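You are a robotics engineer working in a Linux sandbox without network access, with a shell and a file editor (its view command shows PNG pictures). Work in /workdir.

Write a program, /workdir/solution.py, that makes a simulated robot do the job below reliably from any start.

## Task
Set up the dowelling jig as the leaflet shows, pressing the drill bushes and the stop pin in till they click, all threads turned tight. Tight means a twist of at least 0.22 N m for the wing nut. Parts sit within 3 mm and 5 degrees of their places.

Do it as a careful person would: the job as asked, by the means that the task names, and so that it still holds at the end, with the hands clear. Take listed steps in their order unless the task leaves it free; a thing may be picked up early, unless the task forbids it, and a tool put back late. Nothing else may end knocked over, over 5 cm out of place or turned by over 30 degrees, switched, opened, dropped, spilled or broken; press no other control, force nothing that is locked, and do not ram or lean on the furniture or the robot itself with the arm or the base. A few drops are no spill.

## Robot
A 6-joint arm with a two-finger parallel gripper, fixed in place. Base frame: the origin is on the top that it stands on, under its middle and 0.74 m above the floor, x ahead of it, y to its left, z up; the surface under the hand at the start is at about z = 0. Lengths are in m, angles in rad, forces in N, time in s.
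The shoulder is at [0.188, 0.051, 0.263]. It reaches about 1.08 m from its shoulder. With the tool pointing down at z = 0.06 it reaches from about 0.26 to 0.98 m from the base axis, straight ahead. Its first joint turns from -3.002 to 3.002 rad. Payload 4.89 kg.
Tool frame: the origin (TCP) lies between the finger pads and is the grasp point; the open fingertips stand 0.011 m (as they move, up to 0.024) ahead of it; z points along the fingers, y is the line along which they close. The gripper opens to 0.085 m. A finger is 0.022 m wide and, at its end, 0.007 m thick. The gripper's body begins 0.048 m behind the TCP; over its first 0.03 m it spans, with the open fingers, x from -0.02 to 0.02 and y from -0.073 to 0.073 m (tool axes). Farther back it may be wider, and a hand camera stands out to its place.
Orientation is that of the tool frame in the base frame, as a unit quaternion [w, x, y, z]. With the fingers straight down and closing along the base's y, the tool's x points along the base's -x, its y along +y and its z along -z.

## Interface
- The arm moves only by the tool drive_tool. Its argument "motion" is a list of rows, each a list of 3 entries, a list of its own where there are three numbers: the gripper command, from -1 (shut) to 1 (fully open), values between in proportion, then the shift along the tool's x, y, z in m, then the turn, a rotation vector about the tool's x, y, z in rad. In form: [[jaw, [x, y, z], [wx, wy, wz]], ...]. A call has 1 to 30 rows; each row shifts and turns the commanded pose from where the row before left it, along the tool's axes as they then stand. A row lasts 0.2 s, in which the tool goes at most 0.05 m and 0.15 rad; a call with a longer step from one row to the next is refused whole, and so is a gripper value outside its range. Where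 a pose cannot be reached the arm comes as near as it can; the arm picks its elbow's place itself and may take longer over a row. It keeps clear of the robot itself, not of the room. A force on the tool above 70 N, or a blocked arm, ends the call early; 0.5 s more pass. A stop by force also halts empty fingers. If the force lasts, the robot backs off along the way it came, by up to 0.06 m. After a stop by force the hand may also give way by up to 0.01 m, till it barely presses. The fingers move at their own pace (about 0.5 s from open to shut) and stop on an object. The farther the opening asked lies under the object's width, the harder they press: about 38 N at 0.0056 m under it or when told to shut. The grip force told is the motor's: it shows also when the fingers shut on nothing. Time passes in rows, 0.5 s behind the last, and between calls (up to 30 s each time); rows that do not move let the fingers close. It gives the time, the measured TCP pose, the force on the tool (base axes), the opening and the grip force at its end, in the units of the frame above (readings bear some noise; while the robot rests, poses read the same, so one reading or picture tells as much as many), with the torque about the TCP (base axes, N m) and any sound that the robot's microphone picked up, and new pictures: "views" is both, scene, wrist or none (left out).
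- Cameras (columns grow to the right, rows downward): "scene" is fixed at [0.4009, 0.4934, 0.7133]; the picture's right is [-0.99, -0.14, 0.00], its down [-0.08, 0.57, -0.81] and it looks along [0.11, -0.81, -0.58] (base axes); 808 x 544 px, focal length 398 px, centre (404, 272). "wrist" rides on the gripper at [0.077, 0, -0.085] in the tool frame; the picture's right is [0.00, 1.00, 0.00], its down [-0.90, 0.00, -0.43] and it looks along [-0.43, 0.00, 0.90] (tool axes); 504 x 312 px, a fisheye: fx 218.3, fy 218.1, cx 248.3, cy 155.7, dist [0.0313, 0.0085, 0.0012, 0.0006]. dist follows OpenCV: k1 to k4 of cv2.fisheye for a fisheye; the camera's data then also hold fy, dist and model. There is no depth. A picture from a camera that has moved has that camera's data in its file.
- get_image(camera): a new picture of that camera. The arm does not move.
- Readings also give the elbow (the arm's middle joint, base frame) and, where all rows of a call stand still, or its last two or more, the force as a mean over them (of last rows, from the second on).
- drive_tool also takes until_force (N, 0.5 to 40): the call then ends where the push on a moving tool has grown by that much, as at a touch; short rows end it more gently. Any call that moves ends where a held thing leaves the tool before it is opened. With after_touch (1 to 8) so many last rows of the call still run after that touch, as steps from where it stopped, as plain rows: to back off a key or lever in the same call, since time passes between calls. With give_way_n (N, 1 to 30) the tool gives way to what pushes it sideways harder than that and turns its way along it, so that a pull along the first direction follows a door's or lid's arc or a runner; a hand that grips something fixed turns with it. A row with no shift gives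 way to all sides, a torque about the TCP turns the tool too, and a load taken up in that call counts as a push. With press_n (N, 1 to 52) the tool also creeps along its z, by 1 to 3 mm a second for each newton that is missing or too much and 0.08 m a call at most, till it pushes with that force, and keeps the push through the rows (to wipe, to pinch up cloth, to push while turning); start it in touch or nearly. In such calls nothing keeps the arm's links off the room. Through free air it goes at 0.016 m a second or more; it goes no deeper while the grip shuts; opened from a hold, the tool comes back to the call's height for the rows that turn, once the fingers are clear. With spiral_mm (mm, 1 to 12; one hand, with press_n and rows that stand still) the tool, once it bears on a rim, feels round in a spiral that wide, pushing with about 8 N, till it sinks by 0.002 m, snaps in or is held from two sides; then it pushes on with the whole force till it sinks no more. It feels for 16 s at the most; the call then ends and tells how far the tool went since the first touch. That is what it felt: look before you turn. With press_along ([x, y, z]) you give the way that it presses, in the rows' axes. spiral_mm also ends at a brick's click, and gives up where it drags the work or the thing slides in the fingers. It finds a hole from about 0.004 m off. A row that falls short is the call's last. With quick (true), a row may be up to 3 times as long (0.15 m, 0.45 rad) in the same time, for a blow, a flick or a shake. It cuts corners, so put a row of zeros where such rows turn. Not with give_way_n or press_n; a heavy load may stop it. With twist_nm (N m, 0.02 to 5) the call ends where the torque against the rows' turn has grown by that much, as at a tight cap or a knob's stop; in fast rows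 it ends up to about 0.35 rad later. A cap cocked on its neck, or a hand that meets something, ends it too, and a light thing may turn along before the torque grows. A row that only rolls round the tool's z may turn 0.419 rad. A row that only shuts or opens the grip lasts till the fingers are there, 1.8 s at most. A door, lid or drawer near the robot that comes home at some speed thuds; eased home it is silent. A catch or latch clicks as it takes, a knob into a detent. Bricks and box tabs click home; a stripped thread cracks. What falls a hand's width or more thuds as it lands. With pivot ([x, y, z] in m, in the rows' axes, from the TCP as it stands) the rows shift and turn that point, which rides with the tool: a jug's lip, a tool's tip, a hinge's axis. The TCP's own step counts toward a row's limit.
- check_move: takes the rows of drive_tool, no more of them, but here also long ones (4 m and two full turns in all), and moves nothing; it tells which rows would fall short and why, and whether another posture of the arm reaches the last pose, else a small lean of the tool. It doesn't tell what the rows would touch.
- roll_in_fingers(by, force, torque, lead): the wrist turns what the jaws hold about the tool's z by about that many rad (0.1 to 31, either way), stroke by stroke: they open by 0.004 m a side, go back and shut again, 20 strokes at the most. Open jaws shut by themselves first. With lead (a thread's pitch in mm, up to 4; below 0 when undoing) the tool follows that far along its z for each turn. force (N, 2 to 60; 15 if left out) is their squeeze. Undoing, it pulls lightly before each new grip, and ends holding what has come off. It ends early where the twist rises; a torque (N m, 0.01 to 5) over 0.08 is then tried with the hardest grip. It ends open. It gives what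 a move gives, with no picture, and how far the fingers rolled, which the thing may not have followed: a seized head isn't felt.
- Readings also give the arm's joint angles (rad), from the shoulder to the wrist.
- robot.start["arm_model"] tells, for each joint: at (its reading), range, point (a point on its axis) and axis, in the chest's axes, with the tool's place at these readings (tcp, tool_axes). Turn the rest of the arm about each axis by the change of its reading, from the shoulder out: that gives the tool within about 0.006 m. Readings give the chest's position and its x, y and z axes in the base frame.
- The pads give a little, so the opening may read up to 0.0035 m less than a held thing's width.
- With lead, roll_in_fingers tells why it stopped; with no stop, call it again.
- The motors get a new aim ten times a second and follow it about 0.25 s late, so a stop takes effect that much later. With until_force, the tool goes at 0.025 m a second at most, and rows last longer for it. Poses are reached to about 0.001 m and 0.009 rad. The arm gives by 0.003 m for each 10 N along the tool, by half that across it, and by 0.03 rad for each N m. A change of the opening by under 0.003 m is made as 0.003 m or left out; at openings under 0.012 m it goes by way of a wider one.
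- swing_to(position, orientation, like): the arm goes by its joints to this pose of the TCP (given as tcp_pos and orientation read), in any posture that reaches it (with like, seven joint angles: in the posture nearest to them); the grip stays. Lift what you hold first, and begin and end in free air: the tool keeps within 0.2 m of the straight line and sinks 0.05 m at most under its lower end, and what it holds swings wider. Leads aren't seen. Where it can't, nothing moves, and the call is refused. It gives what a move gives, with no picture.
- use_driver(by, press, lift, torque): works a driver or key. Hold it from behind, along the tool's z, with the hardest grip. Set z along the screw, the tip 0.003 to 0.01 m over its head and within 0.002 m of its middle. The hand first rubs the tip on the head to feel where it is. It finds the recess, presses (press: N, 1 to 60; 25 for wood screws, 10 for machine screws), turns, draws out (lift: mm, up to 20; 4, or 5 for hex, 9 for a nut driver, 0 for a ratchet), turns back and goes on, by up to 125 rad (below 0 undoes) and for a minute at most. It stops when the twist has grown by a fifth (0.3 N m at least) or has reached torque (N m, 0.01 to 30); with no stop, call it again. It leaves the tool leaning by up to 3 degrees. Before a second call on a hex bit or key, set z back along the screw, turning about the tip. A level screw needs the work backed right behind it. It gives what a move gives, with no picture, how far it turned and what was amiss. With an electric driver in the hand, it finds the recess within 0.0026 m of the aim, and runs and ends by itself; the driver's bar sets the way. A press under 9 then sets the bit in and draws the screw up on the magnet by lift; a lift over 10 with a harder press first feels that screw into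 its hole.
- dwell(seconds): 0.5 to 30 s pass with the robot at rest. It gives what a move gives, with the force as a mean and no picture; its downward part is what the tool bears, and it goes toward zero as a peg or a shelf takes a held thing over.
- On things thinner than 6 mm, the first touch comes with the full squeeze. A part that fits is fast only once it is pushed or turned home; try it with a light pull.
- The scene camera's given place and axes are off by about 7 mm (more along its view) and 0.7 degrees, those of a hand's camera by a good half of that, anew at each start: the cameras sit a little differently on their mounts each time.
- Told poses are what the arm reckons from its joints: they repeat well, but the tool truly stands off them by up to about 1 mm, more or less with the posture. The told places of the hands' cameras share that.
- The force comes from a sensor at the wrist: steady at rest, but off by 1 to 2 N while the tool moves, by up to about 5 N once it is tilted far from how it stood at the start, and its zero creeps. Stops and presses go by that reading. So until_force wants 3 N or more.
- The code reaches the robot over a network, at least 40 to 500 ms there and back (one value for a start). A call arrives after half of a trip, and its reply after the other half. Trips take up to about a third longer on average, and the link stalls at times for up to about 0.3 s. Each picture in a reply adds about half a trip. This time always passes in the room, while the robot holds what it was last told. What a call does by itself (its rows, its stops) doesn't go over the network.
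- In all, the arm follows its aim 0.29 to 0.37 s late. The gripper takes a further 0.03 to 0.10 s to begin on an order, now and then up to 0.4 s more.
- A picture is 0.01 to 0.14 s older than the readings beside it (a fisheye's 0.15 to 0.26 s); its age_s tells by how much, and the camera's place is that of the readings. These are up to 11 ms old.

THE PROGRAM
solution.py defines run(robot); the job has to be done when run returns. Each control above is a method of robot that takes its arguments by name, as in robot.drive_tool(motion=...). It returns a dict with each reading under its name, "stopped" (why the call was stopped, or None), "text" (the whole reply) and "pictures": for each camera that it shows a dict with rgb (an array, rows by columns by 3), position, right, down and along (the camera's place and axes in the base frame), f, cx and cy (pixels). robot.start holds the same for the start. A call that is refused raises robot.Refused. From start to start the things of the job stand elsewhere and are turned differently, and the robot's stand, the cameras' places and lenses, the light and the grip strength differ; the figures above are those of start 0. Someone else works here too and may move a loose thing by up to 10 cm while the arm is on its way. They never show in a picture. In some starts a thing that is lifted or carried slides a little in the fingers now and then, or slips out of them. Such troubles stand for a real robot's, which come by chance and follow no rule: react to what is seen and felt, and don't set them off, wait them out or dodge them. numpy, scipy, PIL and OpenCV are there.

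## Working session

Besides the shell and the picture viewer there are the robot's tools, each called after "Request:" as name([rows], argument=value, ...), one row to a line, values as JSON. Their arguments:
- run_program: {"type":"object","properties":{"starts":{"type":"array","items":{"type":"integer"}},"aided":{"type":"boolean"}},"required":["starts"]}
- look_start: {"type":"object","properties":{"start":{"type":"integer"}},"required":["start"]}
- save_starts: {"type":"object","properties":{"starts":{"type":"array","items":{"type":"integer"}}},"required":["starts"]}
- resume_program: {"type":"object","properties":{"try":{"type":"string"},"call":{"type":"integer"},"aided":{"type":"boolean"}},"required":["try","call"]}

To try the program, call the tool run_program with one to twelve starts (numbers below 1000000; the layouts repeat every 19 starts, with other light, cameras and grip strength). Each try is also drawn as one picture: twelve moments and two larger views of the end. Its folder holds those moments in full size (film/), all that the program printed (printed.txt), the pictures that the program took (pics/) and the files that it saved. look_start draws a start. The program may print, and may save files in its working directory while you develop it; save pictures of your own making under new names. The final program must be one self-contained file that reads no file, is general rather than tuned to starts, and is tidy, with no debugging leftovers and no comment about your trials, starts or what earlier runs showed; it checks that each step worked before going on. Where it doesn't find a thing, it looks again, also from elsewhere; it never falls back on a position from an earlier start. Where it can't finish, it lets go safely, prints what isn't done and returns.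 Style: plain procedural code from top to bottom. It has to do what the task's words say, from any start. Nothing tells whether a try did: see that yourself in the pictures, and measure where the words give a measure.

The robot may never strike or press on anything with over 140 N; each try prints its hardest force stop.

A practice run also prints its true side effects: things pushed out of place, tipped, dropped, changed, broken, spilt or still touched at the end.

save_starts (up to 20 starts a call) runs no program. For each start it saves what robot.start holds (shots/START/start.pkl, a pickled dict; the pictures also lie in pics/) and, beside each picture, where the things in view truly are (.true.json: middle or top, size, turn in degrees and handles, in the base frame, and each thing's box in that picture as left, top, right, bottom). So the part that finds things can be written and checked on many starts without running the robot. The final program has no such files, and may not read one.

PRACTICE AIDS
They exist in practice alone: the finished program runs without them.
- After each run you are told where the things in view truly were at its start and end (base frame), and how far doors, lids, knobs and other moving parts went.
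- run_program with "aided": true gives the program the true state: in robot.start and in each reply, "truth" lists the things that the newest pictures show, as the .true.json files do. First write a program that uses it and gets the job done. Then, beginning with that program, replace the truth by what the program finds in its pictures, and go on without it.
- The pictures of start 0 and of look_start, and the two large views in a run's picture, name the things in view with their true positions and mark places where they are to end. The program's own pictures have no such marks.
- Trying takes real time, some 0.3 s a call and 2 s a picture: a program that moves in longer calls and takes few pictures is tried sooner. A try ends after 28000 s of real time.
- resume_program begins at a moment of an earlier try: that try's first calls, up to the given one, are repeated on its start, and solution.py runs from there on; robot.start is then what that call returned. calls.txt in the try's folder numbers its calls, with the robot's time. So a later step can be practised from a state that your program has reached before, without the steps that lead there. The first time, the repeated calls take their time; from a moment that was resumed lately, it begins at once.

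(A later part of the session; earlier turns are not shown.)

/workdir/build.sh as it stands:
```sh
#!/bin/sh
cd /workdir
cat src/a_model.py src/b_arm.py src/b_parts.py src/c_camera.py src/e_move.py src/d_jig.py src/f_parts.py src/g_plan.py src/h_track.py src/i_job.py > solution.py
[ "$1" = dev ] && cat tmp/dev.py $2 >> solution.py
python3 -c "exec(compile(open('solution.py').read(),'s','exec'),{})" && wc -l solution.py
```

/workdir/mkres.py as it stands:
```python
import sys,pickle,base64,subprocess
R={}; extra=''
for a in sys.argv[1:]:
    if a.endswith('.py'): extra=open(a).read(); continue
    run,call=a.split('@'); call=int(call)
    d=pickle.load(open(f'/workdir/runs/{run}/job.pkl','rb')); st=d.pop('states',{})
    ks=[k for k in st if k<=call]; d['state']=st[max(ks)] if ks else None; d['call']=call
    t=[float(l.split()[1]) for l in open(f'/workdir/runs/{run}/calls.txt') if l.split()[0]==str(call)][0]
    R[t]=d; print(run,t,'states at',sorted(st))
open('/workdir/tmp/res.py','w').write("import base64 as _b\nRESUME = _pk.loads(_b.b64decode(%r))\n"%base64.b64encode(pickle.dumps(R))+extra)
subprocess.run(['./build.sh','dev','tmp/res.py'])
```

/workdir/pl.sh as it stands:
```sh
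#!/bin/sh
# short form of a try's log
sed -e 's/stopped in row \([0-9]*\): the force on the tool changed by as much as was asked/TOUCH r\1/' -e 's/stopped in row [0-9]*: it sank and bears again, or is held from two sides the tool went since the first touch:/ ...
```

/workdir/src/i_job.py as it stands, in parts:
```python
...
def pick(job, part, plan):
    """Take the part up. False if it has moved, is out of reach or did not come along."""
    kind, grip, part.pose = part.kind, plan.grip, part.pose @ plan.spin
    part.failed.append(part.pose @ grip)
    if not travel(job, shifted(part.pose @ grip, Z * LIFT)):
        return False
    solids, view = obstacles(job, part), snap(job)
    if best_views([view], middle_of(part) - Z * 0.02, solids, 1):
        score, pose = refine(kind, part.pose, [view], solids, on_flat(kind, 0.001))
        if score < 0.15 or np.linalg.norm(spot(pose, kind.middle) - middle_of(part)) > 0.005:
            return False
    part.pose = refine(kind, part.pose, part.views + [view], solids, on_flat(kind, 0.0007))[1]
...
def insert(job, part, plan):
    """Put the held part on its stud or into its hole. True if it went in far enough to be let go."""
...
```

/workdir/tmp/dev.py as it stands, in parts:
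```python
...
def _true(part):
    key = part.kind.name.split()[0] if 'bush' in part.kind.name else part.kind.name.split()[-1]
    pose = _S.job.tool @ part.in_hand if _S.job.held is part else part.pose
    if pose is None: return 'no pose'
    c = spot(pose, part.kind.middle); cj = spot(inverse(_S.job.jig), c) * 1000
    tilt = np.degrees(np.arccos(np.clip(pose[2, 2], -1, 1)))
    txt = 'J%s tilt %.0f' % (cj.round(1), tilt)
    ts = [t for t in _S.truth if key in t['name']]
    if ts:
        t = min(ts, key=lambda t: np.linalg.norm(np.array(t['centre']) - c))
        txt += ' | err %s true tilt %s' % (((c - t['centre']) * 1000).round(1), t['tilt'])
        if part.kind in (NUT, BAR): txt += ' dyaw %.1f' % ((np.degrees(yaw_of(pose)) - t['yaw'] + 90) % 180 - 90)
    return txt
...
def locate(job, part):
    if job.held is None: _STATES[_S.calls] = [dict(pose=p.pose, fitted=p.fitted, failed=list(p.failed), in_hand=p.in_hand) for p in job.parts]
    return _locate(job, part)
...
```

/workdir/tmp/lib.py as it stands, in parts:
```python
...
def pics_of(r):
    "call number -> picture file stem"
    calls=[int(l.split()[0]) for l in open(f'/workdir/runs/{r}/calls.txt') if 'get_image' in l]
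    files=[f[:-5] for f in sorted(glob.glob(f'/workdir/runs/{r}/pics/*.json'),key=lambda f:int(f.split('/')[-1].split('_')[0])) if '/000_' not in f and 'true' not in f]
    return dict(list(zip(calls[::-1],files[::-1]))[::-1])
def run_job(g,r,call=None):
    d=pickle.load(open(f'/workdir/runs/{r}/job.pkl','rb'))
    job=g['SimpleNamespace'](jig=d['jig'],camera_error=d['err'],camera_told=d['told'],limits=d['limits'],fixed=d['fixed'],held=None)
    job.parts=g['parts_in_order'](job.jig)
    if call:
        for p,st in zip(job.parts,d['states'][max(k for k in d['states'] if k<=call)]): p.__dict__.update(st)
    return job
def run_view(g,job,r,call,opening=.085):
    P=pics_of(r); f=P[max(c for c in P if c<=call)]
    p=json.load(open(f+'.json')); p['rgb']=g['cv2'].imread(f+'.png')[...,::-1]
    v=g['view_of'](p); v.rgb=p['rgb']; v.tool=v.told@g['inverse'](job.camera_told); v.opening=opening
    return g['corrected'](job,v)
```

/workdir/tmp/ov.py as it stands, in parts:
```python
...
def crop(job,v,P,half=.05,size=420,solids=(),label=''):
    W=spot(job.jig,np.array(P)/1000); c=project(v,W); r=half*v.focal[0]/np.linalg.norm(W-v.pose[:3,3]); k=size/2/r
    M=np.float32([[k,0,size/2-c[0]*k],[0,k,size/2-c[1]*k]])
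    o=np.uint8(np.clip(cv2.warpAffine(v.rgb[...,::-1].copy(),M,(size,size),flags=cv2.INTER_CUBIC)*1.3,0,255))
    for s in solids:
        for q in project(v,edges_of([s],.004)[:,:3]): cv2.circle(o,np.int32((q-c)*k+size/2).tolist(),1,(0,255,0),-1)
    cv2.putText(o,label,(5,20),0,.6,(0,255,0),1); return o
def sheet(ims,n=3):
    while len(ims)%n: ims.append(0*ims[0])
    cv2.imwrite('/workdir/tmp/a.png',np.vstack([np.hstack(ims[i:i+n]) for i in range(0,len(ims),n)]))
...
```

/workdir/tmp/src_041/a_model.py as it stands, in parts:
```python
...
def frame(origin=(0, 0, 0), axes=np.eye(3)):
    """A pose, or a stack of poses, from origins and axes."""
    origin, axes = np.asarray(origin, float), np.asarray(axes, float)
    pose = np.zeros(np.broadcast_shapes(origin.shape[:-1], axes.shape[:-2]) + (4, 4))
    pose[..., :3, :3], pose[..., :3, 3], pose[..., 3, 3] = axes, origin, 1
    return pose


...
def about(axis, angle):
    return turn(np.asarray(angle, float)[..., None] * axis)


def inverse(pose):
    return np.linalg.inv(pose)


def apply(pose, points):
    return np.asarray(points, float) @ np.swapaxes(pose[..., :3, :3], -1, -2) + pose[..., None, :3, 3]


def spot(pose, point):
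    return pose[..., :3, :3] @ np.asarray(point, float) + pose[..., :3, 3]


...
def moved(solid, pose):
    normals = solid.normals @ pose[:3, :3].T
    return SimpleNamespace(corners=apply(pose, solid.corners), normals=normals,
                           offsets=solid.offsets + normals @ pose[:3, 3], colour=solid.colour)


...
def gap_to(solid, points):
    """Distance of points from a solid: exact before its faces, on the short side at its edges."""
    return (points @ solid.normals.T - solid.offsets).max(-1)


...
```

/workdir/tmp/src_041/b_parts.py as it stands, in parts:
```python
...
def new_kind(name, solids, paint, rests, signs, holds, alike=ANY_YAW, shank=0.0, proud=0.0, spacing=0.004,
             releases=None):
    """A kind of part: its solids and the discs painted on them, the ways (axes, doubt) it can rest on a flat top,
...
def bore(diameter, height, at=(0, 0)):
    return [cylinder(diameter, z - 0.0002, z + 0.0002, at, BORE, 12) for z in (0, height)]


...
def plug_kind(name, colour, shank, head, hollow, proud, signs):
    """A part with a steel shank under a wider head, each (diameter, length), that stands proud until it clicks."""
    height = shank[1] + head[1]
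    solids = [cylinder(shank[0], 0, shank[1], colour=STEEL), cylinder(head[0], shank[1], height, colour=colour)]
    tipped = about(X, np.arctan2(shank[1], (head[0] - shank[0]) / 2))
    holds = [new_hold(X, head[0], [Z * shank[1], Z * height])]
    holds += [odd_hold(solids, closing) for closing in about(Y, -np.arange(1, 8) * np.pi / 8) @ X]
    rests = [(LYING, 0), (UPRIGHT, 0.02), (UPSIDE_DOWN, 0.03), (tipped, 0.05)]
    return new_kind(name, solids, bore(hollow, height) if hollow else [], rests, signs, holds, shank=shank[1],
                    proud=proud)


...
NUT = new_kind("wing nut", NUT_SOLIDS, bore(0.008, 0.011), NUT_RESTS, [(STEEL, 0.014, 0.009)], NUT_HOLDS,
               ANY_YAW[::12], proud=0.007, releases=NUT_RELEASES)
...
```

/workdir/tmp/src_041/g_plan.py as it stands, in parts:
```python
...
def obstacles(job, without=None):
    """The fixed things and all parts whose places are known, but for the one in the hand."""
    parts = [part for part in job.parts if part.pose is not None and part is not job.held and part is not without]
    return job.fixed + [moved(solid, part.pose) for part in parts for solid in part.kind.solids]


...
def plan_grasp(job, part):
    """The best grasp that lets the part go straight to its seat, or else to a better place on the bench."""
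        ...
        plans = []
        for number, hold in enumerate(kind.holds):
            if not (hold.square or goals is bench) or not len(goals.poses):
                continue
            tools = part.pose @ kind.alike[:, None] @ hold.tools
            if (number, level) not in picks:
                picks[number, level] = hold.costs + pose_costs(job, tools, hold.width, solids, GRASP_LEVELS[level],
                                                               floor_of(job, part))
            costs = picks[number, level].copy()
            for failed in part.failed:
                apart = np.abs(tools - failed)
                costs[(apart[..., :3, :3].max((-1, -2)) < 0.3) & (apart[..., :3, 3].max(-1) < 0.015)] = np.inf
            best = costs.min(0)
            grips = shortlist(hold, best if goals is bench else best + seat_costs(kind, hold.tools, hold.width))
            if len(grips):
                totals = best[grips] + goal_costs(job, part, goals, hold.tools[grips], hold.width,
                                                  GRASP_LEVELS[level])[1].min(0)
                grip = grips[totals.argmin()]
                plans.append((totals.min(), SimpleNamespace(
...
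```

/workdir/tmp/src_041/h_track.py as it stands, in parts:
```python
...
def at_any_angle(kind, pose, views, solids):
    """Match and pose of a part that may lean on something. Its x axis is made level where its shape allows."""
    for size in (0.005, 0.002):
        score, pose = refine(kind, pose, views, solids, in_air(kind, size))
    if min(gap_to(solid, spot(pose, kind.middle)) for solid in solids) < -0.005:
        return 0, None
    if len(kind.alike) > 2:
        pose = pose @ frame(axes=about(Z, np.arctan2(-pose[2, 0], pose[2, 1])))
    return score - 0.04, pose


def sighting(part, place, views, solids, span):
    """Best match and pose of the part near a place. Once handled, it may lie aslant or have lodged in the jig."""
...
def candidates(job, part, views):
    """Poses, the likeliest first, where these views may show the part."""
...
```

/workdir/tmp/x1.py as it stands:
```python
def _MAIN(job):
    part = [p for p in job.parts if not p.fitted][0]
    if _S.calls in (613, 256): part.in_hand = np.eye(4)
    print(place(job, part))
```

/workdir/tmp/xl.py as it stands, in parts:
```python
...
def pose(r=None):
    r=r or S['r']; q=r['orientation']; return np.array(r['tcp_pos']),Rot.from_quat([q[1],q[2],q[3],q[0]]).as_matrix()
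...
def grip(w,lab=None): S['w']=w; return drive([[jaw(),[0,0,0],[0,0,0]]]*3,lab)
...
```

View /workdir/runs/041_start5717/film.png

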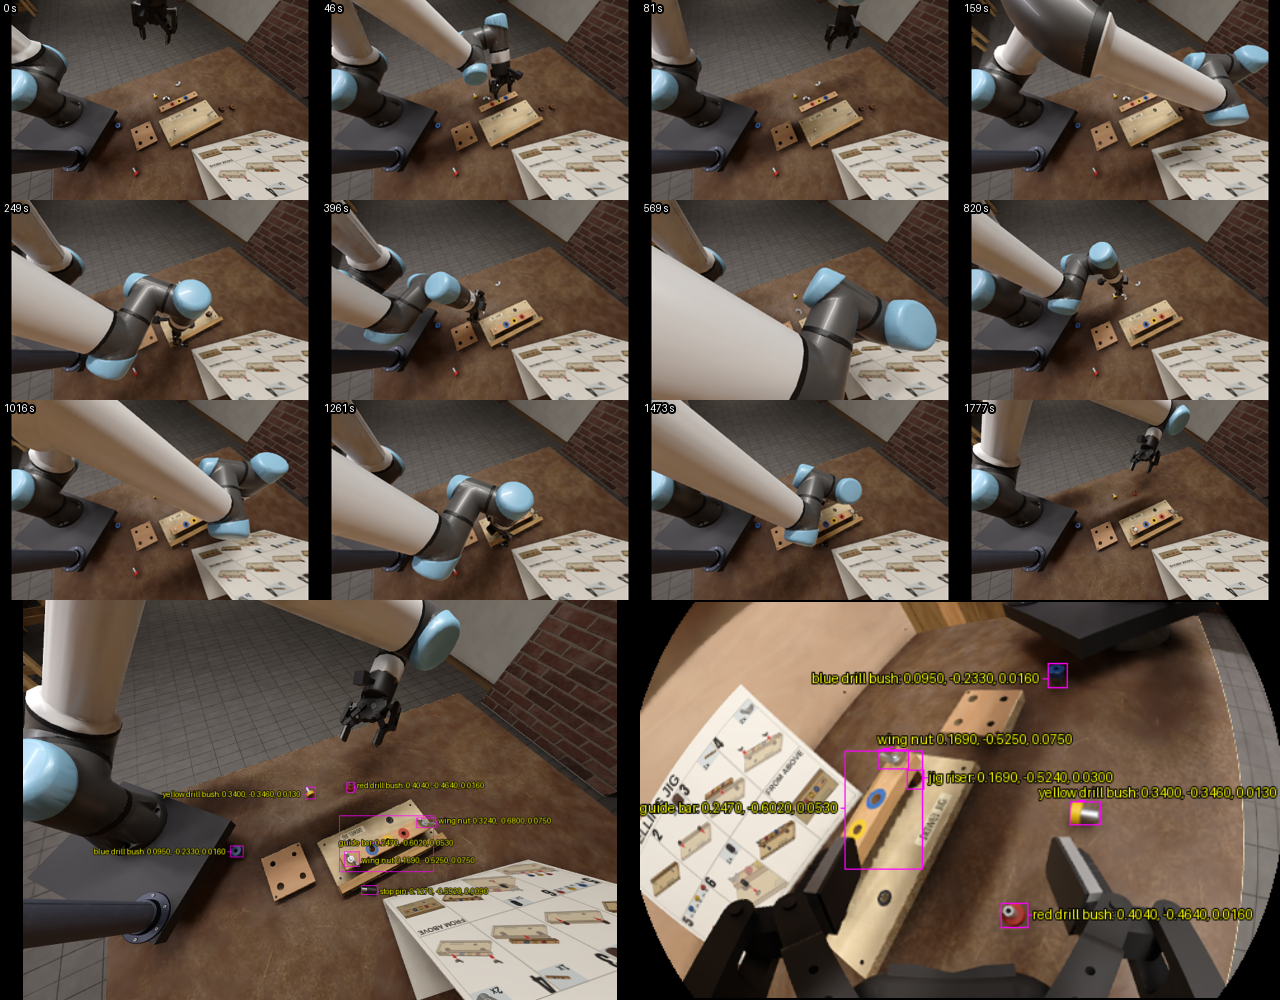

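```bash
cd /workdir && cat tmp/ov.py | head -40; sed -n 1,200p tmp/lib.py | grep -n "^def "; cat tmp/t_plan.py; cat > tmp/t_rest.py <<'E'
import sys; sys.path.insert(0,'tmp')
from ov import *
job=run_job(g,'041_start5717',672)
for p in job.parts:
    if not p.fitted: p.pose=None
for i in map(int,sys.argv[1].split(',')):
    part=job.parts[i]; keep=part.pose
    for rest_,d in part.kind.rests:
        for at,yaw in (((0,-.2,0),.3),((-.3,.05,0),2.),((0.05,-.035,.018),4.)):
            part.pose=job.jig@frame(at,about(Z,yaw))@rest_; part.failed=[]
            t=time.time(); r=plan_grasp(job,part); txt=None
            if r:
                T=part.pose@r.spin@r.grip; k=[np.allclose(r.grip,x) for x in r.hold.tools].index(True)
                txt='direct %s hold %d tilt %.0f/%.0f closing-tilt %.0f open %.0f cost %.2f'%(r.direct,[h is r.hold for h in part.kind.holds].index(True),np.degrees(np.arccos(-T[2,2].clip(-1,1))),np.degrees(np.arccos(-r.grip[2,2].clip(-1,1))),np.degrees(np.arcsin(T[2,1])),1000*(r.opening-r.hold.width),r.hold.costs[k])
            print(part.kind.name,'tilt %.0f'%np.degrees(np.arccos(rest_[2,2].clip(-1,1))),at,txt,'%.1fs'%(time.time()-t))
    part.pose=keep
E
python3 tmp/t_rest.py 5,7,8
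```

```text
import sys,os; sys.path.insert(0,'/workdir/tmp')
from lib import *
g=load(*ALL); globals().update(g)
def crop(job,v,P,half=.05,size=420,solids=(),label=''):
    W=spot(job.jig,np.array(P)/1000); c=project(v,W); r=half*v.focal[0]/np.linalg.norm(W-v.pose[:3,3]); k=size/2/r
    M=np.float32([[k,0,size/2-c[0]*k],[0,k,size/2-c[1]*k]])
    o=np.uint8(np.clip(cv2.warpAffine(v.rgb[...,::-1].copy(),M,(size,size),flags=cv2.INTER_CUBIC)*1.3,0,255))
    for s in solids:
        for q in project(v,edges_of([s],.004)[:,:3]): cv2.circle(o,np.int32((q-c)*k+size/2).tolist(),1,(0,255,0),-1)
    cv2.putText(o,label,(5,20),0,.6,(0,255,0),1); return o
def sheet(ims,n=3):
    while len(ims)%n: ims.append(0*ims[0])
    cv2.imwrite('/workdir/tmp/a.png',np.vstack([np.hstack(ims[i:i+n]) for i in range(0,len(ims),n)]))
if __name__=='__main__':
    r=sys.argv[1]; job=run_job(g,r); ims=[]
    for a in sys.argv[2:]:
        ns,P=a.split('@'); P=[float(x) for x in P.split(',')]
        ims+=[crop(job,run_view(g,job,r,int(n)),P[:3],P[3]/1000 if len(P)>3 else .05,solids=[moved(s,job.jig) for s in (PLATE,FENCE)],label=n) for n in ns.split(',')]
    sheet(ims)
2:def load(*names):
7:def runs():
12:def truth_pose(g,t):
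21:def dataset(g,s):
34:def pics_of(r):
39:def run_job(g,r,call=None):
46:def run_view(g,job,r,call,opening=.085):
import os; os.environ['OMP_NUM_THREADS']='1'; os.environ['OPENBLAS_NUM_THREADS']='1'
import sys; sys.path.insert(0,'tmp')
from lib import *
g=load(*ALL); globals().update(g)
np.set_printoptions(precision=2,suppress=True,linewidth=200); cv2.setNumThreads(1)
mode=sys.argv[1]
def desc(job,part):
    p=plan_grasp(job,part)
    if p is None: return part.kind.name[:3]+' NONE'
    T=part.pose@p.spin@p.grip; hi=[i for i,h in enumerate(part.kind.holds) if h is p.hold][0]
    x=''
    if not p.direct:
        b=bench_places(job,part); tl,c=goal_costs(job,part,b,p.grip[None],p.hold.width,GRASP_LEVELS[0]); i=c[:,0].argmin()
        x=' STAGE(%d->%d)'%(round(np.degrees(np.arccos(-tl[i,0,2,2].clip(-1,1)))),round(np.degrees(np.arccos(b.poses[i,2,2].clip(-1,1)))))
    return '%s%s%s %d/%d s%d a%.1f%s'%(part.kind.name[:3],x,' h%d'%hi if hi else '',round(np.degrees(np.arccos(-T[2,2].clip(-1,1)))),round(np.degrees(np.arccos(-p.grip[2,2].clip(-1,1)))),1000*short_of_seat(part.kind,p.grip,p.hold.width),1000*lowest_tip(T,p.hold.width),'' if p.opening-p.hold.width>.011 else ' TIGHT%d'%round(500*(p.opening-p.hold.width)))
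for s in [int(x) for x in sys.argv[2:]] or runs():
    d,job,views,truth=dataset(g,s); t=time.time(); job.fixed+=[PLINTH]
    job.parts=parts_in_order(job.jig); left=list(truth.values())
    for part in job.parts:
        i=[i for i,(k,p) in enumerate(left) if k is part.kind][0]; part.pose=left.pop(i)[1]
    out=[]
    for part in job.parts:
        if mode=='all': out.append(desc(job,part))
        elif part.kind.name.split()[-1].startswith(mode) or part.kind.name.startswith(mode):
            c=spot(part.pose,part.kind.middle)*(1,1,0); yw=yaw_of(part.pose)
            for r,_ in part.kind.rests:
                part.pose=frame(c,about(Z,yw))@r; out.append(desc(job,part))
            out.append('\n  ')
        part.pose=part.seat
    print(s,'|'.join(out),round(time.time()-t),flush=True)
red bush tilt 90 (0, -0.2, 0) direct True hold 0 tilt 30/60 closing-tilt 0 open 12 cost 0.07 0.4s
red bush tilt 90 (-0.3, 0.05, 0) direct True hold 0 tilt 30/60 closing-tilt 0 open 12 cost 0.07 0.3s
red bush tilt 90 (0.05, -0.035, 0.018) direct False hold 0 tilt 15/90 closing-tilt -15 open 12 cost 0.05 4.1s
red bush tilt 0 (0, -0.2, 0) direct True hold 0 tilt 0/0 closing-tilt 0 open 12 cost 0.10 4.0s
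red bush tilt 0 (-0.3, 0.05, 0) direct True hold 0 tilt 15/15 closing-tilt 0 open 12 cost 0.11 1.8s
red bush tilt 0 (0.05, -0.035, 0.018) direct True hold 0 tilt 0/0 closing-tilt 0 open 12 cost 0.10 3.3s
red bush tilt 180 (0, -0.2, 0) direct False hold 1 tilt 62/118 closing-tilt -22 open 12 cost 2.22 2.4s
red bush tilt 180 (-0.3, 0.05, 0) direct False hold 1 tilt 62/118 closing-tilt -22 open 12 cost 2.22 1.5s
red bush tilt 180 (0.05, -0.035, 0.018) direct False hold 1 tilt 62/118 closing-tilt -22 open 12 cost 1.80 2.8s
red bush tilt 73 (0, -0.2, 0) direct True hold 0 tilt 28/45 closing-tilt 0 open 12 cost 0.19 0.6s
red bush tilt 73 (-0.3, 0.05, 0) direct True hold 0 tilt 28/45 closing-tilt 0 open 12 cost 0.19 0.3s
red bush tilt 73 (0.05, -0.035, 0.018) direct False hold 0 tilt 15/75 closing-tilt -14 open 12 cost 0.01 2.1s
blue bush tilt 90 (0, -0.2, 0) direct True hold 0 tilt 30/60 closing-tilt 0 open 12 cost 0.09 0.4s
blue bush tilt 90 (-0.3, 0.05, 0) direct True hold 0 tilt 30/60 closing-tilt 0 open 12 cost 0.09 0.2s
blue bush tilt 90 (0.05, -0.035, 0.018) direct False hold 0 tilt 15/90 closing-tilt -15 open 12 cost 0.00 4.6s
blue bush tilt 0 (0, -0.2, 0) direct True hold 0 tilt 0/0 closing-tilt 0 open 12 cost 0.10 3.7s
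blue bush tilt 0 (-0.3, 0.05, 0) direct True hold 0 tilt 15/15 closing-tilt 0 open 12 cost 0.11 1.7s
blue bush tilt 0 (0.05, -0.035, 0.018) direct True hold 0 tilt 0/0 closing-tilt 0 open 12 cost 0.10 3.7s
blue bush tilt 180 (0, -0.2, 0) direct False hold 0 tilt 60/120 closing-tilt 0 open 12 cost 0.93 2.5s
blue bush tilt 180 (-0.3, 0.05, 0) direct False hold 0 tilt 60/120 closing-tilt 0 open 12 cost 0.93 1.3s
blue bush tilt 180 (0.05, -0.035, 0.018) direct False hold 0 tilt 60/120 closing-tilt -0 open 12 cost 0.93 2.3s
blue bush tilt 73 (0, -0.2, 0) direct True hold 0 tilt 28/45 closing-tilt 0 open 12 cost 0.21 0.6s
blue bush tilt 73 (-0.3, 0.05, 0) direct True hold 0 tilt 28/45 closing-tilt 0 open 12 cost 0.21 0.3s
blue bush tilt 73 (0.05, -0.035, 0.018) direct True hold 0 tilt 19/60 closing-tilt -14 open 12 cost 0.51 0.3s
stop pin tilt 90 (0, -0.2, 0) direct True hold 0 tilt 30/60 closing-tilt 0 open 12 cost 0.18 0.3s
stop pin tilt 90 (-0.3, 0.05, 0) direct False hold 0 tilt 0/90 closing-tilt 0 open 12 cost 0.03 2.3s
stop pin tilt 90 (0.05, -0.035, 0.018) direct False hold 0 tilt 15/90 closing-tilt -15 open 12 cost 0.03 2.0s
stop pin tilt 0 (0, -0.2, 0) direct True hold 0 tilt 0/0 closing-tilt 0 open 12 cost 0.00 4.8s
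stop pin tilt 0 (-0.3, 0.05, 0) direct True hold 0 tilt 15/15 closing-tilt 0 open 12 cost 0.00 2.0s
stop pin tilt 0 (0.05, -0.035, 0.018) direct True hold 0 tilt 0/0 closing-tilt 0 open 12 cost 0.00 4.6s
stop pin tilt 180 (0, -0.2, 0) None 15.2s
stop pin tilt 180 (-0.3, 0.05, 0) None 6.5s
stop pin tilt 180 (0.05, -0.035, 0.018) None 13.8s
stop pin tilt 74 (0, -0.2, 0) direct True hold 0 tilt 29/45 closing-tilt 0 open 12 cost 0.08 0.5s
stop pin tilt 74 (-0.3, 0.05, 0) direct True hold 0 tilt 29/45 closing-tilt 0 open 12 cost 0.08 0.3s
stop pin tilt 74 (0.05, -0.035, 0.018) direct True hold 0 tilt 20/60 closing-tilt 14 open 12 cost 0.14 0.3s
```

```bash
cd /workdir && python3 - <<'E'
p='src/b_parts.py'; s=open(p).read()
s=s.replace('''    return new_kind(name, solids, bore(hollow, height) if hollow else [], rests, signs, holds, shank=shank[1],
                    proud=proud)''','''    releases = [(about(X, np.pi / 2 + lean), 3 * lean) for lean in (0, 0.26, 0.52)]
    return new_kind(name, solids, bore(hollow, height) if hollow else [], rests, signs, holds, shank=shank[1],
                    proud=proud, releases=releases)''')
open(p,'w').write(s)
p='src/g_plan.py'; s=open(p).read()
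s=s.replace('''            costs = picks[number, level].copy()
            for failed in part.failed:
''','''            costs = picks[number, level] + sum(tried is hold for tried, _ in part.failed[1:])
            for _, failed in part.failed:
''')
open(p,'w').write(s)
p='src/i_job.py'; s=open(p).read()
s=s.replace("part.failed.append(part.pose @ grip)","part.failed.append((plan.hold, part.pose @ grip))")
open(p,'w').write(s)
p='tmp/dev.py'; s=open(p).read()
s=s.replace("failed=list(p.failed)","failed=[]").replace("p.__dict__.update(st)","p.__dict__.update(st, failed=[])")
open(p,'w').write(s)
E
sed -n 39,46p tmp/lib.py; python3 tmp/t_rest.py 5,6,7,8 | grep -e "tilt 180" -e "bush tilt 90" -e "pin tilt 90"; ./pl.sh 041_start5717 | grep -v -e CHK | sed -n '1,/fit red bush/p' | grep -v " \. {}" | head -90
```

```text
def run_job(g,r,call=None):
    d=pickle.load(open(f'/workdir/runs/{r}/job.pkl','rb'))
    job=g['SimpleNamespace'](jig=d['jig'],camera_error=d['err'],camera_told=d['told'],limits=d['limits'],fixed=d['fixed'],held=None)
    job.parts=g['parts_in_order'](job.jig)
    if call:
        for p,st in zip(job.parts,d['states'][max(k for k in d['states'] if k<=call)]): p.__dict__.update(st)
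    return job
def run_view(g,job,r,call,opening=.085):
red bush tilt 90 (0, -0.2, 0) direct True hold 0 tilt 30/60 closing-tilt 0 open 12 cost 0.07 0.3s
red bush tilt 90 (-0.3, 0.05, 0) direct True hold 0 tilt 30/60 closing-tilt 0 open 12 cost 0.07 0.2s
red bush tilt 90 (0.05, -0.035, 0.018) direct False hold 0 tilt 15/90 closing-tilt -15 open 12 cost 0.05 7.4s
red bush tilt 180 (0, -0.2, 0) direct False hold 0 tilt 45/135 closing-tilt 0 open 12 cost 0.93 3.6s
red bush tilt 180 (-0.3, 0.05, 0) direct False hold 0 tilt 30/150 closing-tilt 0 open 12 cost 0.69 2.3s
red bush tilt 180 (0.05, -0.035, 0.018) direct False hold 0 tilt 45/135 closing-tilt -0 open 12 cost 0.64 3.5s
yellow bush tilt 90 (0, -0.2, 0) direct True hold 0 tilt 30/60 closing-tilt 0 open 12 cost 0.07 0.5s
yellow bush tilt 90 (-0.3, 0.05, 0) direct True hold 0 tilt 30/60 closing-tilt 0 open 12 cost 0.07 0.3s
yellow bush tilt 90 (0.05, -0.035, 0.018) direct False hold 0 tilt 15/90 closing-tilt -15 open 12 cost 0.05 8.3s
yellow bush tilt 180 (0, -0.2, 0) direct False hold 0 tilt 60/120 closing-tilt 0 open 12 cost 0.93 3.9s
yellow bush tilt 180 (-0.3, 0.05, 0) direct False hold 0 tilt 45/135 closing-tilt 0 open 12 cost 0.93 2.4s
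yellow bush tilt 180 (0.05, -0.035, 0.018) direct False hold 0 tilt 45/135 closing-tilt 0 open 12 cost 0.64 3.6s
blue bush tilt 90 (0, -0.2, 0) direct True hold 0 tilt 30/60 closing-tilt 0 open 12 cost 0.09 0.5s
blue bush tilt 90 (-0.3, 0.05, 0) direct True hold 0 tilt 30/60 closing-tilt 0 open 12 cost 0.09 0.3s
blue bush tilt 90 (0.05, -0.035, 0.018) direct False hold 0 tilt 15/90 closing-tilt -15 open 12 cost 0.00 9.7s
blue bush tilt 180 (0, -0.2, 0) direct False hold 0 tilt 60/120 closing-tilt 0 open 12 cost 0.93 3.4s
blue bush tilt 180 (-0.3, 0.05, 0) direct False hold 0 tilt 30/150 closing-tilt 0 open 12 cost 0.69 2.3s
blue bush tilt 180 (0.05, -0.035, 0.018) direct False hold 0 tilt 45/135 closing-tilt -0 open 12 cost 0.64 3.5s
stop pin tilt 90 (0, -0.2, 0) direct True hold 0 tilt 30/60 closing-tilt 0 open 12 cost 0.18 0.3s
stop pin tilt 90 (-0.3, 0.05, 0) direct False hold 0 tilt 0/90 closing-tilt 0 open 12 cost 0.03 4.0s
stop pin tilt 90 (0.05, -0.035, 0.018) direct False hold 0 tilt 15/90 closing-tilt -15 open 12 cost 0.03 4.2s
stop pin tilt 180 (0, -0.2, 0) direct False hold 0 tilt 45/135 closing-tilt 0 open 12 cost 0.04 5.6s
stop pin tilt 180 (-0.3, 0.05, 0) direct False hold 0 tilt 30/150 closing-tilt -0 open 12 cost 0.05 3.0s
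stop pin tilt 180 (0.05, -0.035, 0.018) direct False hold 0 tilt 45/135 closing-tilt 0 open 12 cost 0.04 7.1s
  39    54s  find_jig  True  
  39    54s  block [260.1  -27.18]
  79   103s   candidates guide bar 1  
  79   103s   candidates red bush 1  
  79   103s   candidates yellow bush 1  
  79   103s   candidates blue bush 2  
  79   103s   candidates wing nut 1  
  79   103s   candidates wing nut 1  
  79   103s   candidates stop pin 4  
  79   103s   candidates riser 1  
  79   103s   candidates riser 3  
  79   103s  map_parts  None  
  79   103s  > fit riser
  89   146s    inspect riser 0.51 n2 J[-211.5   26.    12. ] tilt 0
  89   146s   plan_grasp riser direct True hold 0 tilt 0/0 open 12  
 101   172s   pick riser True J[-212.2   26.3   72.2] tilt 0 sc 0.51
 107   178s    carried True held True
 109   180s    . {uf: 5} z 66.5 F [0.5, 0.0, 0.9] Tz -0.05 w 7.6 q 1.50 stopped in row 20: the held thing left the tool
 109   184s   insert riser False J[-110.2   23.9   48.4] tilt 0 
 114   190s    measure_on_seat riser True J[-110.4   24.1   29. ] tilt 0 sc 0.53
 114   190s  fit riser True J[-110.4   24.1   29. ] tilt 0 
 114   190s  > fit riser
 125   203s    inspect riser 0.50 n2 J[-275.    45.5   12. ] tilt 0
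 125   203s   plan_grasp riser direct True hold 0 tilt 0/0 open 12  
 136   224s   pick riser True J[-275.    45.7   72.5] tilt 0 sc 0.49
 143   236s    carried True held True
 145   243s   insert riser True J[110.5  24.   29.8] tilt 0 
 150   249s   measure_on_seat riser True J[109.5  24.2  27.8] tilt 0 sc 0.5
 150   249s  fit riser True J[109.5  24.2  27.8] tilt 0 
 150   249s  > fit guide bar
 160   264s    inspect guide bar 0.43 n2 J[  -5.3 -122.4   11. ] tilt 0
 160   264s   plan_grasp guide bar direct True hold 0 tilt 0/0 open 12  
 171   290s   pick guide bar True J[  -5.  -122.7   70.7] tilt 0 sc 0.46
 177   299s    carried True held True
 179   306s   insert guide bar True J[ 0.1 24.6 52.8] tilt 0 
 184   312s   measure_on_seat guide bar True J[-0.1 24.3 53.3] tilt 0 sc 0.45
 184   312s  fit guide bar True J[-0.1 24.3 53.3] tilt 0 
 184   312s  > fit wing nut
 194   322s    inspect wing nut 0.52 n2 J[  53.6 -178.4    9. ] tilt 90
 194   322s   plan_grasp wing nut direct True hold 0 tilt 38/53 open 12  
 203   334s    . {uf: 5} z 22.7 F [-0.6, -1.1, -0.7] Tz 0.07 w 54.3 q 1.13 TOUCH r19
 208   347s   pick wing nut False J[  53.5 -178.4    9. ] tilt 90 sc 0.53
 213   351s    inspect wing nut 0.00 n0 no pose
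 228   366s    candidates wing nut 1  
 243   391s    inspect wing nut 0.51 n3 J[ 115.9 -112.8    9. ] tilt 90
 243   391s   plan_grasp wing nut direct False hold 4 tilt 17/73 open 12  
 254   411s   pick wing nut True J[ 115.8 -113.3   69.4] tilt 90 sc 0.49
 256   413s    travel failed [ 389.6  -448.87   92.95] [-1.45  0.67  1.72  1.71  0.95  1.48]
 256   413s    carried False held False
 259   417s   set_down wing nut None J[  98.4 -120.1   64.5] tilt 86 
 269   431s    inspect wing nut 0.00 n0 no pose
 284   446s    candidates wing nut 3  
 299   503s    inspect wing nut 0.44 n3 J[54.2 22.8 59.6] tilt 93
 299   503s   plan_grasp wing nut None  
 304   524s    . {uf: 4} z 87.8 F [0.5, 0.3, 0.1] Tz 0.01 w 0.0 q 0.02 TOUCH r25
 305   529s    . {pn: 4} z 84.2 F [0.2, 0.0, -0.2] Tz 0.02 w 0.0 q 0.08 
 307   536s   drag_free wing nut None J[ 45.2 -11.   59.6] tilt 93 
 317   553s    inspect wing nut 0.00 n0 no pose
 332   583s    candidates wing nut 3  
 337   622s    inspect wing nut 0.00 n0 no pose
 354   647s    inspect wing nut 0.39 n3 J[ 130.3 -120.7    7.5] tilt 123
 354   647s   plan_grasp wing nut direct False hold 0 tilt 26/97 open 12  
 363   663s    . {uf: 5} z 23.1 F [-0.7, -0.4, -1.0] Tz 0.04 w 54.0 q -1.48 TOUCH r19
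 366   672s   pick wing nut True J[ 130.4 -120.6   67.7] tilt 123 sc 0.45
 368   677s    travel failed [ 392.28 -437.38   82.37] [-1.13  1.    1.11  1.07  1.65 -0.04]
 368   677s    carried False held False
 371   682s   set_down wing nut None J[  53.7 -179.6   71.6] tilt 58 
 381   692s    inspect wing nut 0.00 n0 no pose
 396   709s    candidates wing nut 4  
 411   761s    inspect wing nut 0.39 n3 J[  87.2 -195.9    7.5] tilt 123
 411   761s   plan_grasp wing nut None  
 416   773s    . {uf: 4} z 45.0 F [0.4, 0.1, -0.3] Tz 0.03 w 0.0 q 0.09 TOUCH r23
 417   779s    . {pn: 4} z 41.2 F [-2.3, 2.7, 5.4] Tz 0.0 w 0.0 q 0.12 
 419   785s   drag_free wing nut None J[  52.2 -195.9    7.5] tilt 123 
 434   808s    inspect wing nut 0.49 n3 J[  58.6 -194.7    9. ] tilt 90
 434   808s   plan_grasp wing nut direct False hold 4 tilt 17/73 open 12  
 445   830s   pick wing nut True J[  59.1 -195.3   68.5] tilt 90 sc 0.48
 449   836s    carried True held True
 451   837s    . {uf: 4} z 32.7 F [0.4, -1.5, -0.5] Tz 0.11 w 11.5 q 1.48 TOUCH r12
 454   846s   set_down wing nut None J[  29.4 -200.1   13.4] tilt 23 
 464   858s    inspect wing nut 0.42 n2 J[  33.1 -192.4   11. ] tilt 0
 464   858s   plan_grasp wing nut direct True hold 0 tilt 0/0 open 12  
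 475   880s   pick wing nut True J[  33.1 -192.4   70.9] tilt 0 sc 0.45
 479   888s    carried True held True
 481   889s    . {uf: 5} z 97.4 F [0.5, 0.0, -0.6] Tz 0.01 w 41.7 q -1.65 TOUCH r9
 481   891s   insert wing nut True J[-109.9   24.3   83.3] tilt 0 
 491   904s   measure_on_seat wing nut True J[-110.    23.9   82.8] tilt 0 sc 0.34
 546  1053s    . {'twist_nm': 0.12} z 100.4 F [0.4, 1.4, -0.4] Tz -0.16 w 42.0 q -1.56 TWIST r2
 547  1056s   run_down wing nut True J[-110.   24.   75.] tilt 0 
 550  1058s    . {uf: 4} z 108.8 F [0.5, -0.6, -0.3] Tz 0.02 w 31.9 q -1.57 TOUCH r9
```

```bash
cd /workdir && cat > tmp/t_c.py <<'E'
import sys; sys.path.insert(0,'tmp')
from ov import *
np.set_printoptions(precision=1,suppress=True,linewidth=200)
r='041_start5717'; job=run_job(g,r,262); part=job.parts[3]; part.in_hand=np.eye(4); part.pose=None; solids=obstacles(job,part)
def J(p): return None if p is None else (spot(inverse(job.jig),spot(p,part.kind.middle))*1000, np.degrees(np.arccos(p[2,2])).round())
print([c for c in pics_of(r) if 255<c<300] if isinstance(pics_of(r),dict) else pics_of(r)[:3])
ims=[]
views=[run_view(g,job,r,c) for c in (274,279,284)]
print([J(p) for p in candidates(job,part,views)])
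views=[run_view(g,job,r,c) for c in (289,294,299)]
s,p=sighting(part,spot(job.jig,(.054,.023,.064)),views,solids,.012); print(s,J(p))
sheet([crop(job,v,(54,23,60),.05,420,[moved(x,p) for x in NUT.solids] if p is not None else []) for v in views])
E
python3 tmp/t_c.py; cp tmp/a.png tmp/b.png; python3 - <<'E'
p='/workdir/src/h_track.py'; s=open(p).read()
s=s.replace('''    if min(gap_to(solid, spot(pose, kind.middle)) for solid in solids) < -0.005:
        return 0, None
''','''    body = apply(pose, kind.hull[kind.hull[:, 2] > kind.shank - 0.001])
    if min(gap_to(solid, body).min() for solid in solids) < -0.006:
        return 0, None
''')
open(p,'w').write(s)
E
python3 tmp/t_c.py; sed -i '/^r=.036/,$d' tmp/t_b.py; python3 tmp/t_b.py
```

```text
[264, 269, 274, 279, 284, 289, 294, 299]
[(array([54.3, 21.8, 73.3]), np.float64(90.0)), (array([ 130.1, -120.9,    7.5]), np.float64(123.0)), (array([139.5,  47.8,  25.5]), np.float64(123.0))]
0.45515421448204857 (array([54. , 22.9, 59.9]), np.float64(93.0))
[264, 269, 274, 279, 284, 289, 294, 299]
[(array([54.3, 21.8, 73.3]), np.float64(90.0)), (array([ 130.1, -120.9,    7.5]), np.float64(123.0)), (array([139.5,  47.8,  25.5]), np.float64(123.0))]
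0.2555118337364725 (array([49. , 18.2, 73. ]), np.float64(90.0))
[array([ 60. , -82.5,   0. ]), array([142.5,  62.5,  38. ]), array([407.5,  -7.5,   0. ])]
rings (array([ 63.27, -82.29,  28.04]), array([-5., -0.]), np.float64(-118.99999999999997)) 0.3344860076904297
[np.float64(0.27), np.float64(0.35), np.float64(0.41), np.float64(0.39), np.float64(0.41), np.float64(0.34), np.float64(0.25)] 6.140991449356079
(array([ 66.33, -82.8 ,  27.85]), array([-6.54, 12.43]), np.float64(-119.1881084555263))
rings (array([143.84,  23.76,  -9.97]), array([-25.,  -0.]), np.float64(-19.999999999999996)) 0.4259779453277588
[0, 0, 0, 0, 0, 0, 0] 6.235224485397339
rings (array([425.67,  17.81, -10.92]), array([ 7., -0.]), np.float64(57.0)) 0.4378023147583008
[np.float64(-0.03), np.float64(-0.02), np.float64(-0.02), np.float64(-0.01), np.float64(-0.01), np.float64(-0.01), np.float64(-0.01)] 6.132066488265991
```

View /workdir/tmp/b.png

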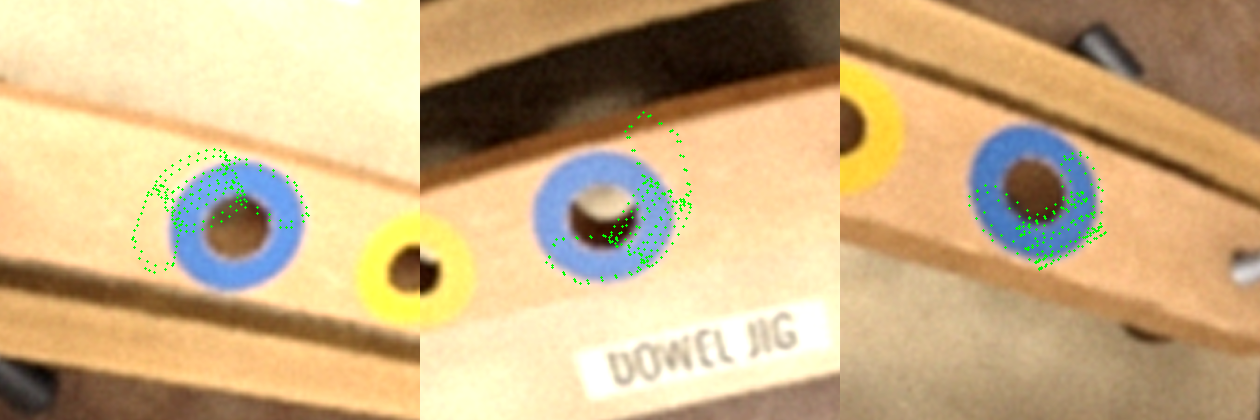

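```bash
cd /workdir && python3 mkres.py 041_start5717@796 tmp/x1.py
```

```text
1759 solution.py
041_start5717 1511.8 states at [79, 112, 114, 150, 184, 208, 259, 307, 371, 419, 454, 567, 672, 704, 728, 796, 819, 842, 865, 888, 911, 935]
```

Request:
resume_program(try="041_start5717", call=796, aided=true)

```text
start 5717: the program ran to its end; ended at 1620 s after 70 calls; force stops 0; side effects: none; picture: runs/042_start5717/film.png
truly, at the start (base frame, m): jig riser middle [0.394, -0.754, 0.012], turned 169.0 degrees; jig riser middle [0.426, -0.812, 0.012], turned 90.0 degrees; guide bar middle [0.353, -0.503, 0.011], turned -44.0 degrees; red drill bush middle [-0.057, -0.407, 0.012], turned 59.0 degrees; yellow drill bush middle [0.342, -0.348, 0.013], turned 49.0 degrees; blue drill bush middle [0.095, -0.233, 0.016], turned -153.0 degrees; stop pin middle [0.127, -0.592, 0.009], turned 104.0 degrees; wing nut middle [0.352, -0.421, 0.009], turned -69.0 degrees; wing nut middle [0.488, -0.464, 0.009], turned 159.0 degrees
truly, at the end (base frame, m): guide bar middle [0.247, -0.602, 0.053], turned 135.0 degrees; red drill bush middle [0.281, -0.636, 0.061], turned -31.0 degrees; yellow drill bush middle [0.34, -0.346, 0.013], turned 139.0 degrees; blue drill bush middle [0.095, -0.233, 0.016], turned -153.0 degrees; stop pin middle [0.127, -0.592, 0.009], turned 104.0 degrees; wing nut middle [0.324, -0.68, 0.075], turned 90.0 degrees; wing nut middle [0.169, -0.525, 0.075], turned -116.0 degrees; jig leaflet middle [0.153, -0.859, 0.133], turned 123.0 degrees
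True
real 949 s
```

```bash
cd /workdir && ./pl.sh 042_start5717; (python3 tmp/t_plan.py all 0 1 2 3 4 5 6 7 8 > tmp/p1.txt &  python3 tmp/t_plan.py all 9 10 11 12 13 14 15 16 17 18 > tmp/p2.txt; wait; cat tmp/p1.txt tmp/p2.txt | sed 's/ s[0-9]* a[0-9.]*//g')
```

```text
 807  1523s   inspect red bush 0.40 n2 J[ -19.6 -206.3   16. ] tilt 180 | err [0.4 0.5 0. ] tt 180
 807  1523s  plan_grasp red bush direct False hold 0 tilt 45/135 open 12  
 818  1548s  pick red bush True J[ -19.1 -205.9   76.4] tilt 180 | err [-0.2  0.6  0.4] tt 180 sc 0.42
 823  1553s   carried True J[  -0.3 -229.6   75.6] tilt 105 | err [ 0.2 -0.3  0.6] tt 105
 825  1555s   . {uf: 4} z 27.0 F [0.7, -1.1, -0.7] Tz 0.04 w 24.1 q 0.74 TOUCH r12
 828  1563s  set_down red bush None J[  -0.1 -229.9   16.1] tilt 105 | err [7.3 6.1 6.1] tt 73 
 843  1580s   inspect red bush 0.47 n3 J[   0.4 -220.5   10.3] tilt 73 | err [ 0.3 -0.3  0.3] tt 73
 843  1580s  plan_grasp red bush direct True hold 0 tilt 28/45 open 12  
 854  1600s  pick red bush True J[   1.  -220.8   70.4] tilt 73 | err [0.1 0.4 0.4] tt 73 sc 0.5
 861  1610s   carried True J[-48.2  23.8  95.6] tilt 0 | err [-0.3  0.7  0.6] tt 1
 863  1615s  insert red bush True J[-48.4  23.8  66.1] tilt 0 | err [-0.1 -0.4  0.1] tt 1 
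0 ris 0/0|ris 0/0|gui 0/0|win STAGE(53->15) 23/68|win 38/53|red 30/60|yel STAGE(0->90) 0/90|blu 0/0|sto STAGE(0->90) h2 0/90 22
1 ris 0/0|ris 0/0|gui h1 0/0|win 45/45|win STAGE(60->15) 15/75|red STAGE(15->90) 15/75|yel STAGE(0->90) 15/90|blu 15/15|sto 30/60 27
2 ris 0/0|ris 0/0|gui 0/0|win 30/60|win 38/53|red STAGE(0->90) h4 30/90|yel 30/60 TIGHT4|blu 0/0|sto STAGE(0->90) 0/90 18
3 ris 0/0|ris 0/0|gui h1 0/0|win 38/53|win STAGE(60->23) 8/83|red STAGE(0->90) 15/90|yel 30/60|blu 0/0|sto STAGE(15->90) h5 6/84 21
4 ris 0/0|ris 15/15|gui 0/0|win STAGE(60->15) 15/75|win 45/45|red 30/60|yel 30/60|blu 0/0|sto 30/60 15
5 ris 0/0|ris 0/0|gui 0/0|win 30/60|win 38/53|red 45/45|yel STAGE(0->90) h6 0/90|blu 0/0|sto STAGE(0->90) h4 0/90 14
6 ris 0/0|ris 0/0|gui h5 0/0|win STAGE(60->38) 8/97|win 38/53|red 45/45|yel STAGE(0->90) h4 0/90|blu 0/0|sto STAGE(0->90) 0/90 25
7 ris 0/0|ris 15/15|gui 0/0|win STAGE(45->23) 23/68|win 38/53|red 30/60|yel 30/60|blu 0/0|sto 30/60 13
8 ris 0/0|ris 15/15|gui 0/0|win 45/45|win STAGE(60->30) 0/90|red STAGE(15->90) h3 6/96|yel 0/0|blu 0/0|sto 30/60 19
9 ris 0/0|ris 0/0|gui h1 0/0|win 38/53|win STAGE(54->30) h4 8/84|red STAGE(0->90) h4 45/90|yel 30/60|blu 0/0|sto STAGE(0->90) 0/90 16
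10 ris 0/0|ris 0/0|gui 0/0|win STAGE(23->90) 23/112|win 45/45|red 30/60|yel STAGE(0->90) 15/90|blu 0/0|sto 30/60 24
11 ris 0/0|ris 0/0|gui 0/0|win STAGE(54->30) h4 8/84|win 38/53|red STAGE(0->90) 0/90|yel 30/60|blu 15/15|sto 30/60 18
12 ris 0/0|ris 0/0|gui 0/0|win 45/45|win 45/45|red 45/45|yel STAGE(0->90) 0/90|blu 0/0|sto STAGE(15->90) 15/105 24
13 ris 15/15|ris 0/0|gui 0/0|win 30/60|win 30/60|red 30/60|yel STAGE(0->90) h2 0/90|blu 0/0|sto 30/60 15
14 ris 15/15|ris 0/0|gui 0/0|win STAGE(54->30) h4 8/84|win 30/60|red 45/45|yel 30/60|blu 0/0|sto 30/60 11
15 ris 0/0|ris 0/0|gui 0/0|win 38/53|win 45/45|red 45/45|yel STAGE(0->90) h4 0/90|blu 0/0|sto 30/60 15
16 ris 0/0|ris 15/15|gui h1 0/0|win 30/60|win 30/60|red 45/45|yel 30/60|blu 0/0|sto STAGE(0->90) h3 0/90 11
17 ris 0/0|ris 0/0|gui 0/0|win 38/53|win 38/53|red STAGE(0->90) h4 45/90|yel 30/60|blu STAGE(45->90) 45/45 TIGHT4|sto STAGE(0->90) 0/90 TIGHT3 15
18 ris 0/0|ris 0/0|gui 0/0|win STAGE(45->23) 23/68|win STAGE(0->90) h6 0/90|red 30/60|yel STAGE(0->90) 0/90|blu 0/0|sto STAGE(0->90) 0/90 32
```

```bash
cd /workdir && sed -e "s/'041_start5717',672/'041_start5717',int(sys.argv[2])/" tmp/t_rest.py > tmp/t_rest2.py; python3 tmp/t_rest2.py 0 79; python3 tmp/t_rest2.py 3 184
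```

```text
riser tilt 0 (0, -0.2, 0) direct True hold 0 tilt 0/0 closing-tilt 0 open 12 cost 0.00 2.8s
riser tilt 0 (-0.3, 0.05, 0) direct True hold 0 tilt 15/15 closing-tilt 0 open 12 cost 0.01 1.3s
riser tilt 0 (0.05, -0.035, 0.018) direct True hold 0 tilt 0/0 closing-tilt 0 open 12 cost 0.00 2.7s
riser tilt 90 (0, -0.2, 0) direct True hold 0 tilt 45/45 closing-tilt 0 open 12 cost 0.04 0.6s
riser tilt 90 (-0.3, 0.05, 0) direct True hold 0 tilt 30/60 closing-tilt 0 open 8 cost 0.73 0.5s
riser tilt 90 (0.05, -0.035, 0.018) direct True hold 0 tilt 45/45 closing-tilt 0 open 12 cost 0.04 0.5s
wing nut tilt 90 (0, -0.2, 0) direct True hold 0 tilt 38/53 closing-tilt 0 open 12 cost 0.13 1.0s
wing nut tilt 90 (-0.3, 0.05, 0) direct True hold 0 tilt 38/53 closing-tilt 0 open 12 cost 0.13 0.7s
wing nut tilt 90 (0.05, -0.035, 0.018) direct False hold 4 tilt 15/78 closing-tilt -0 open 12 cost 1.12 2.1s
wing nut tilt 90 (0, -0.2, 0) direct False hold 4 tilt 17/73 closing-tilt 13 open 12 cost 1.07 2.1s
wing nut tilt 90 (-0.3, 0.05, 0) direct False hold 4 tilt 17/73 closing-tilt 13 open 12 cost 1.07 1.6s
wing nut tilt 90 (0.05, -0.035, 0.018) direct False hold 5 tilt 13/90 closing-tilt 0 open 12 cost 0.92 0.4s
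wing nut tilt 90 (0, -0.2, 0) direct False hold 4 tilt 17/73 closing-tilt 13 open 12 cost 1.07 2.1s
wing nut tilt 90 (-0.3, 0.05, 0) direct False hold 4 tilt 17/73 closing-tilt 13 open 12 cost 1.07 1.1s
wing nut tilt 90 (0.05, -0.035, 0.018) direct False hold 4 tilt 14/84 closing-tilt 13 open 12 cost 1.03 0.9s
wing nut tilt 0 (0, -0.2, 0) direct True hold 0 tilt 0/0 closing-tilt 0 open 12 cost 0.00 2.1s
wing nut tilt 0 (-0.3, 0.05, 0) direct True hold 0 tilt 8/8 closing-tilt 0 open 12 cost 0.03 1.3s
wing nut tilt 0 (0.05, -0.035, 0.018) direct True hold 0 tilt 15/15 closing-tilt 0 open 12 cost 0.06 1.3s
wing nut tilt 123 (0, -0.2, 0) direct False hold 0 tilt 33/90 closing-tilt 0 open 12 cost 0.86 2.0s
wing nut tilt 123 (-0.3, 0.05, 0) direct False hold 0 tilt 26/97 closing-tilt 0 open 12 cost 1.17 1.0s
wing nut tilt 123 (0.05, -0.035, 0.018) direct False hold 0 tilt 42/165 closing-tilt 0 open 12 cost 1.25 0.6s
wing nut tilt 180 (0, -0.2, 0) direct False hold 0 tilt 53/127 closing-tilt 0 open 12 cost 0.55 1.4s
wing nut tilt 180 (-0.3, 0.05, 0) None 1.0s
wing nut tilt 180 (0.05, -0.035, 0.018) direct False hold 0 tilt 15/165 closing-tilt 0 open 8 cost 1.21 1.3s
```

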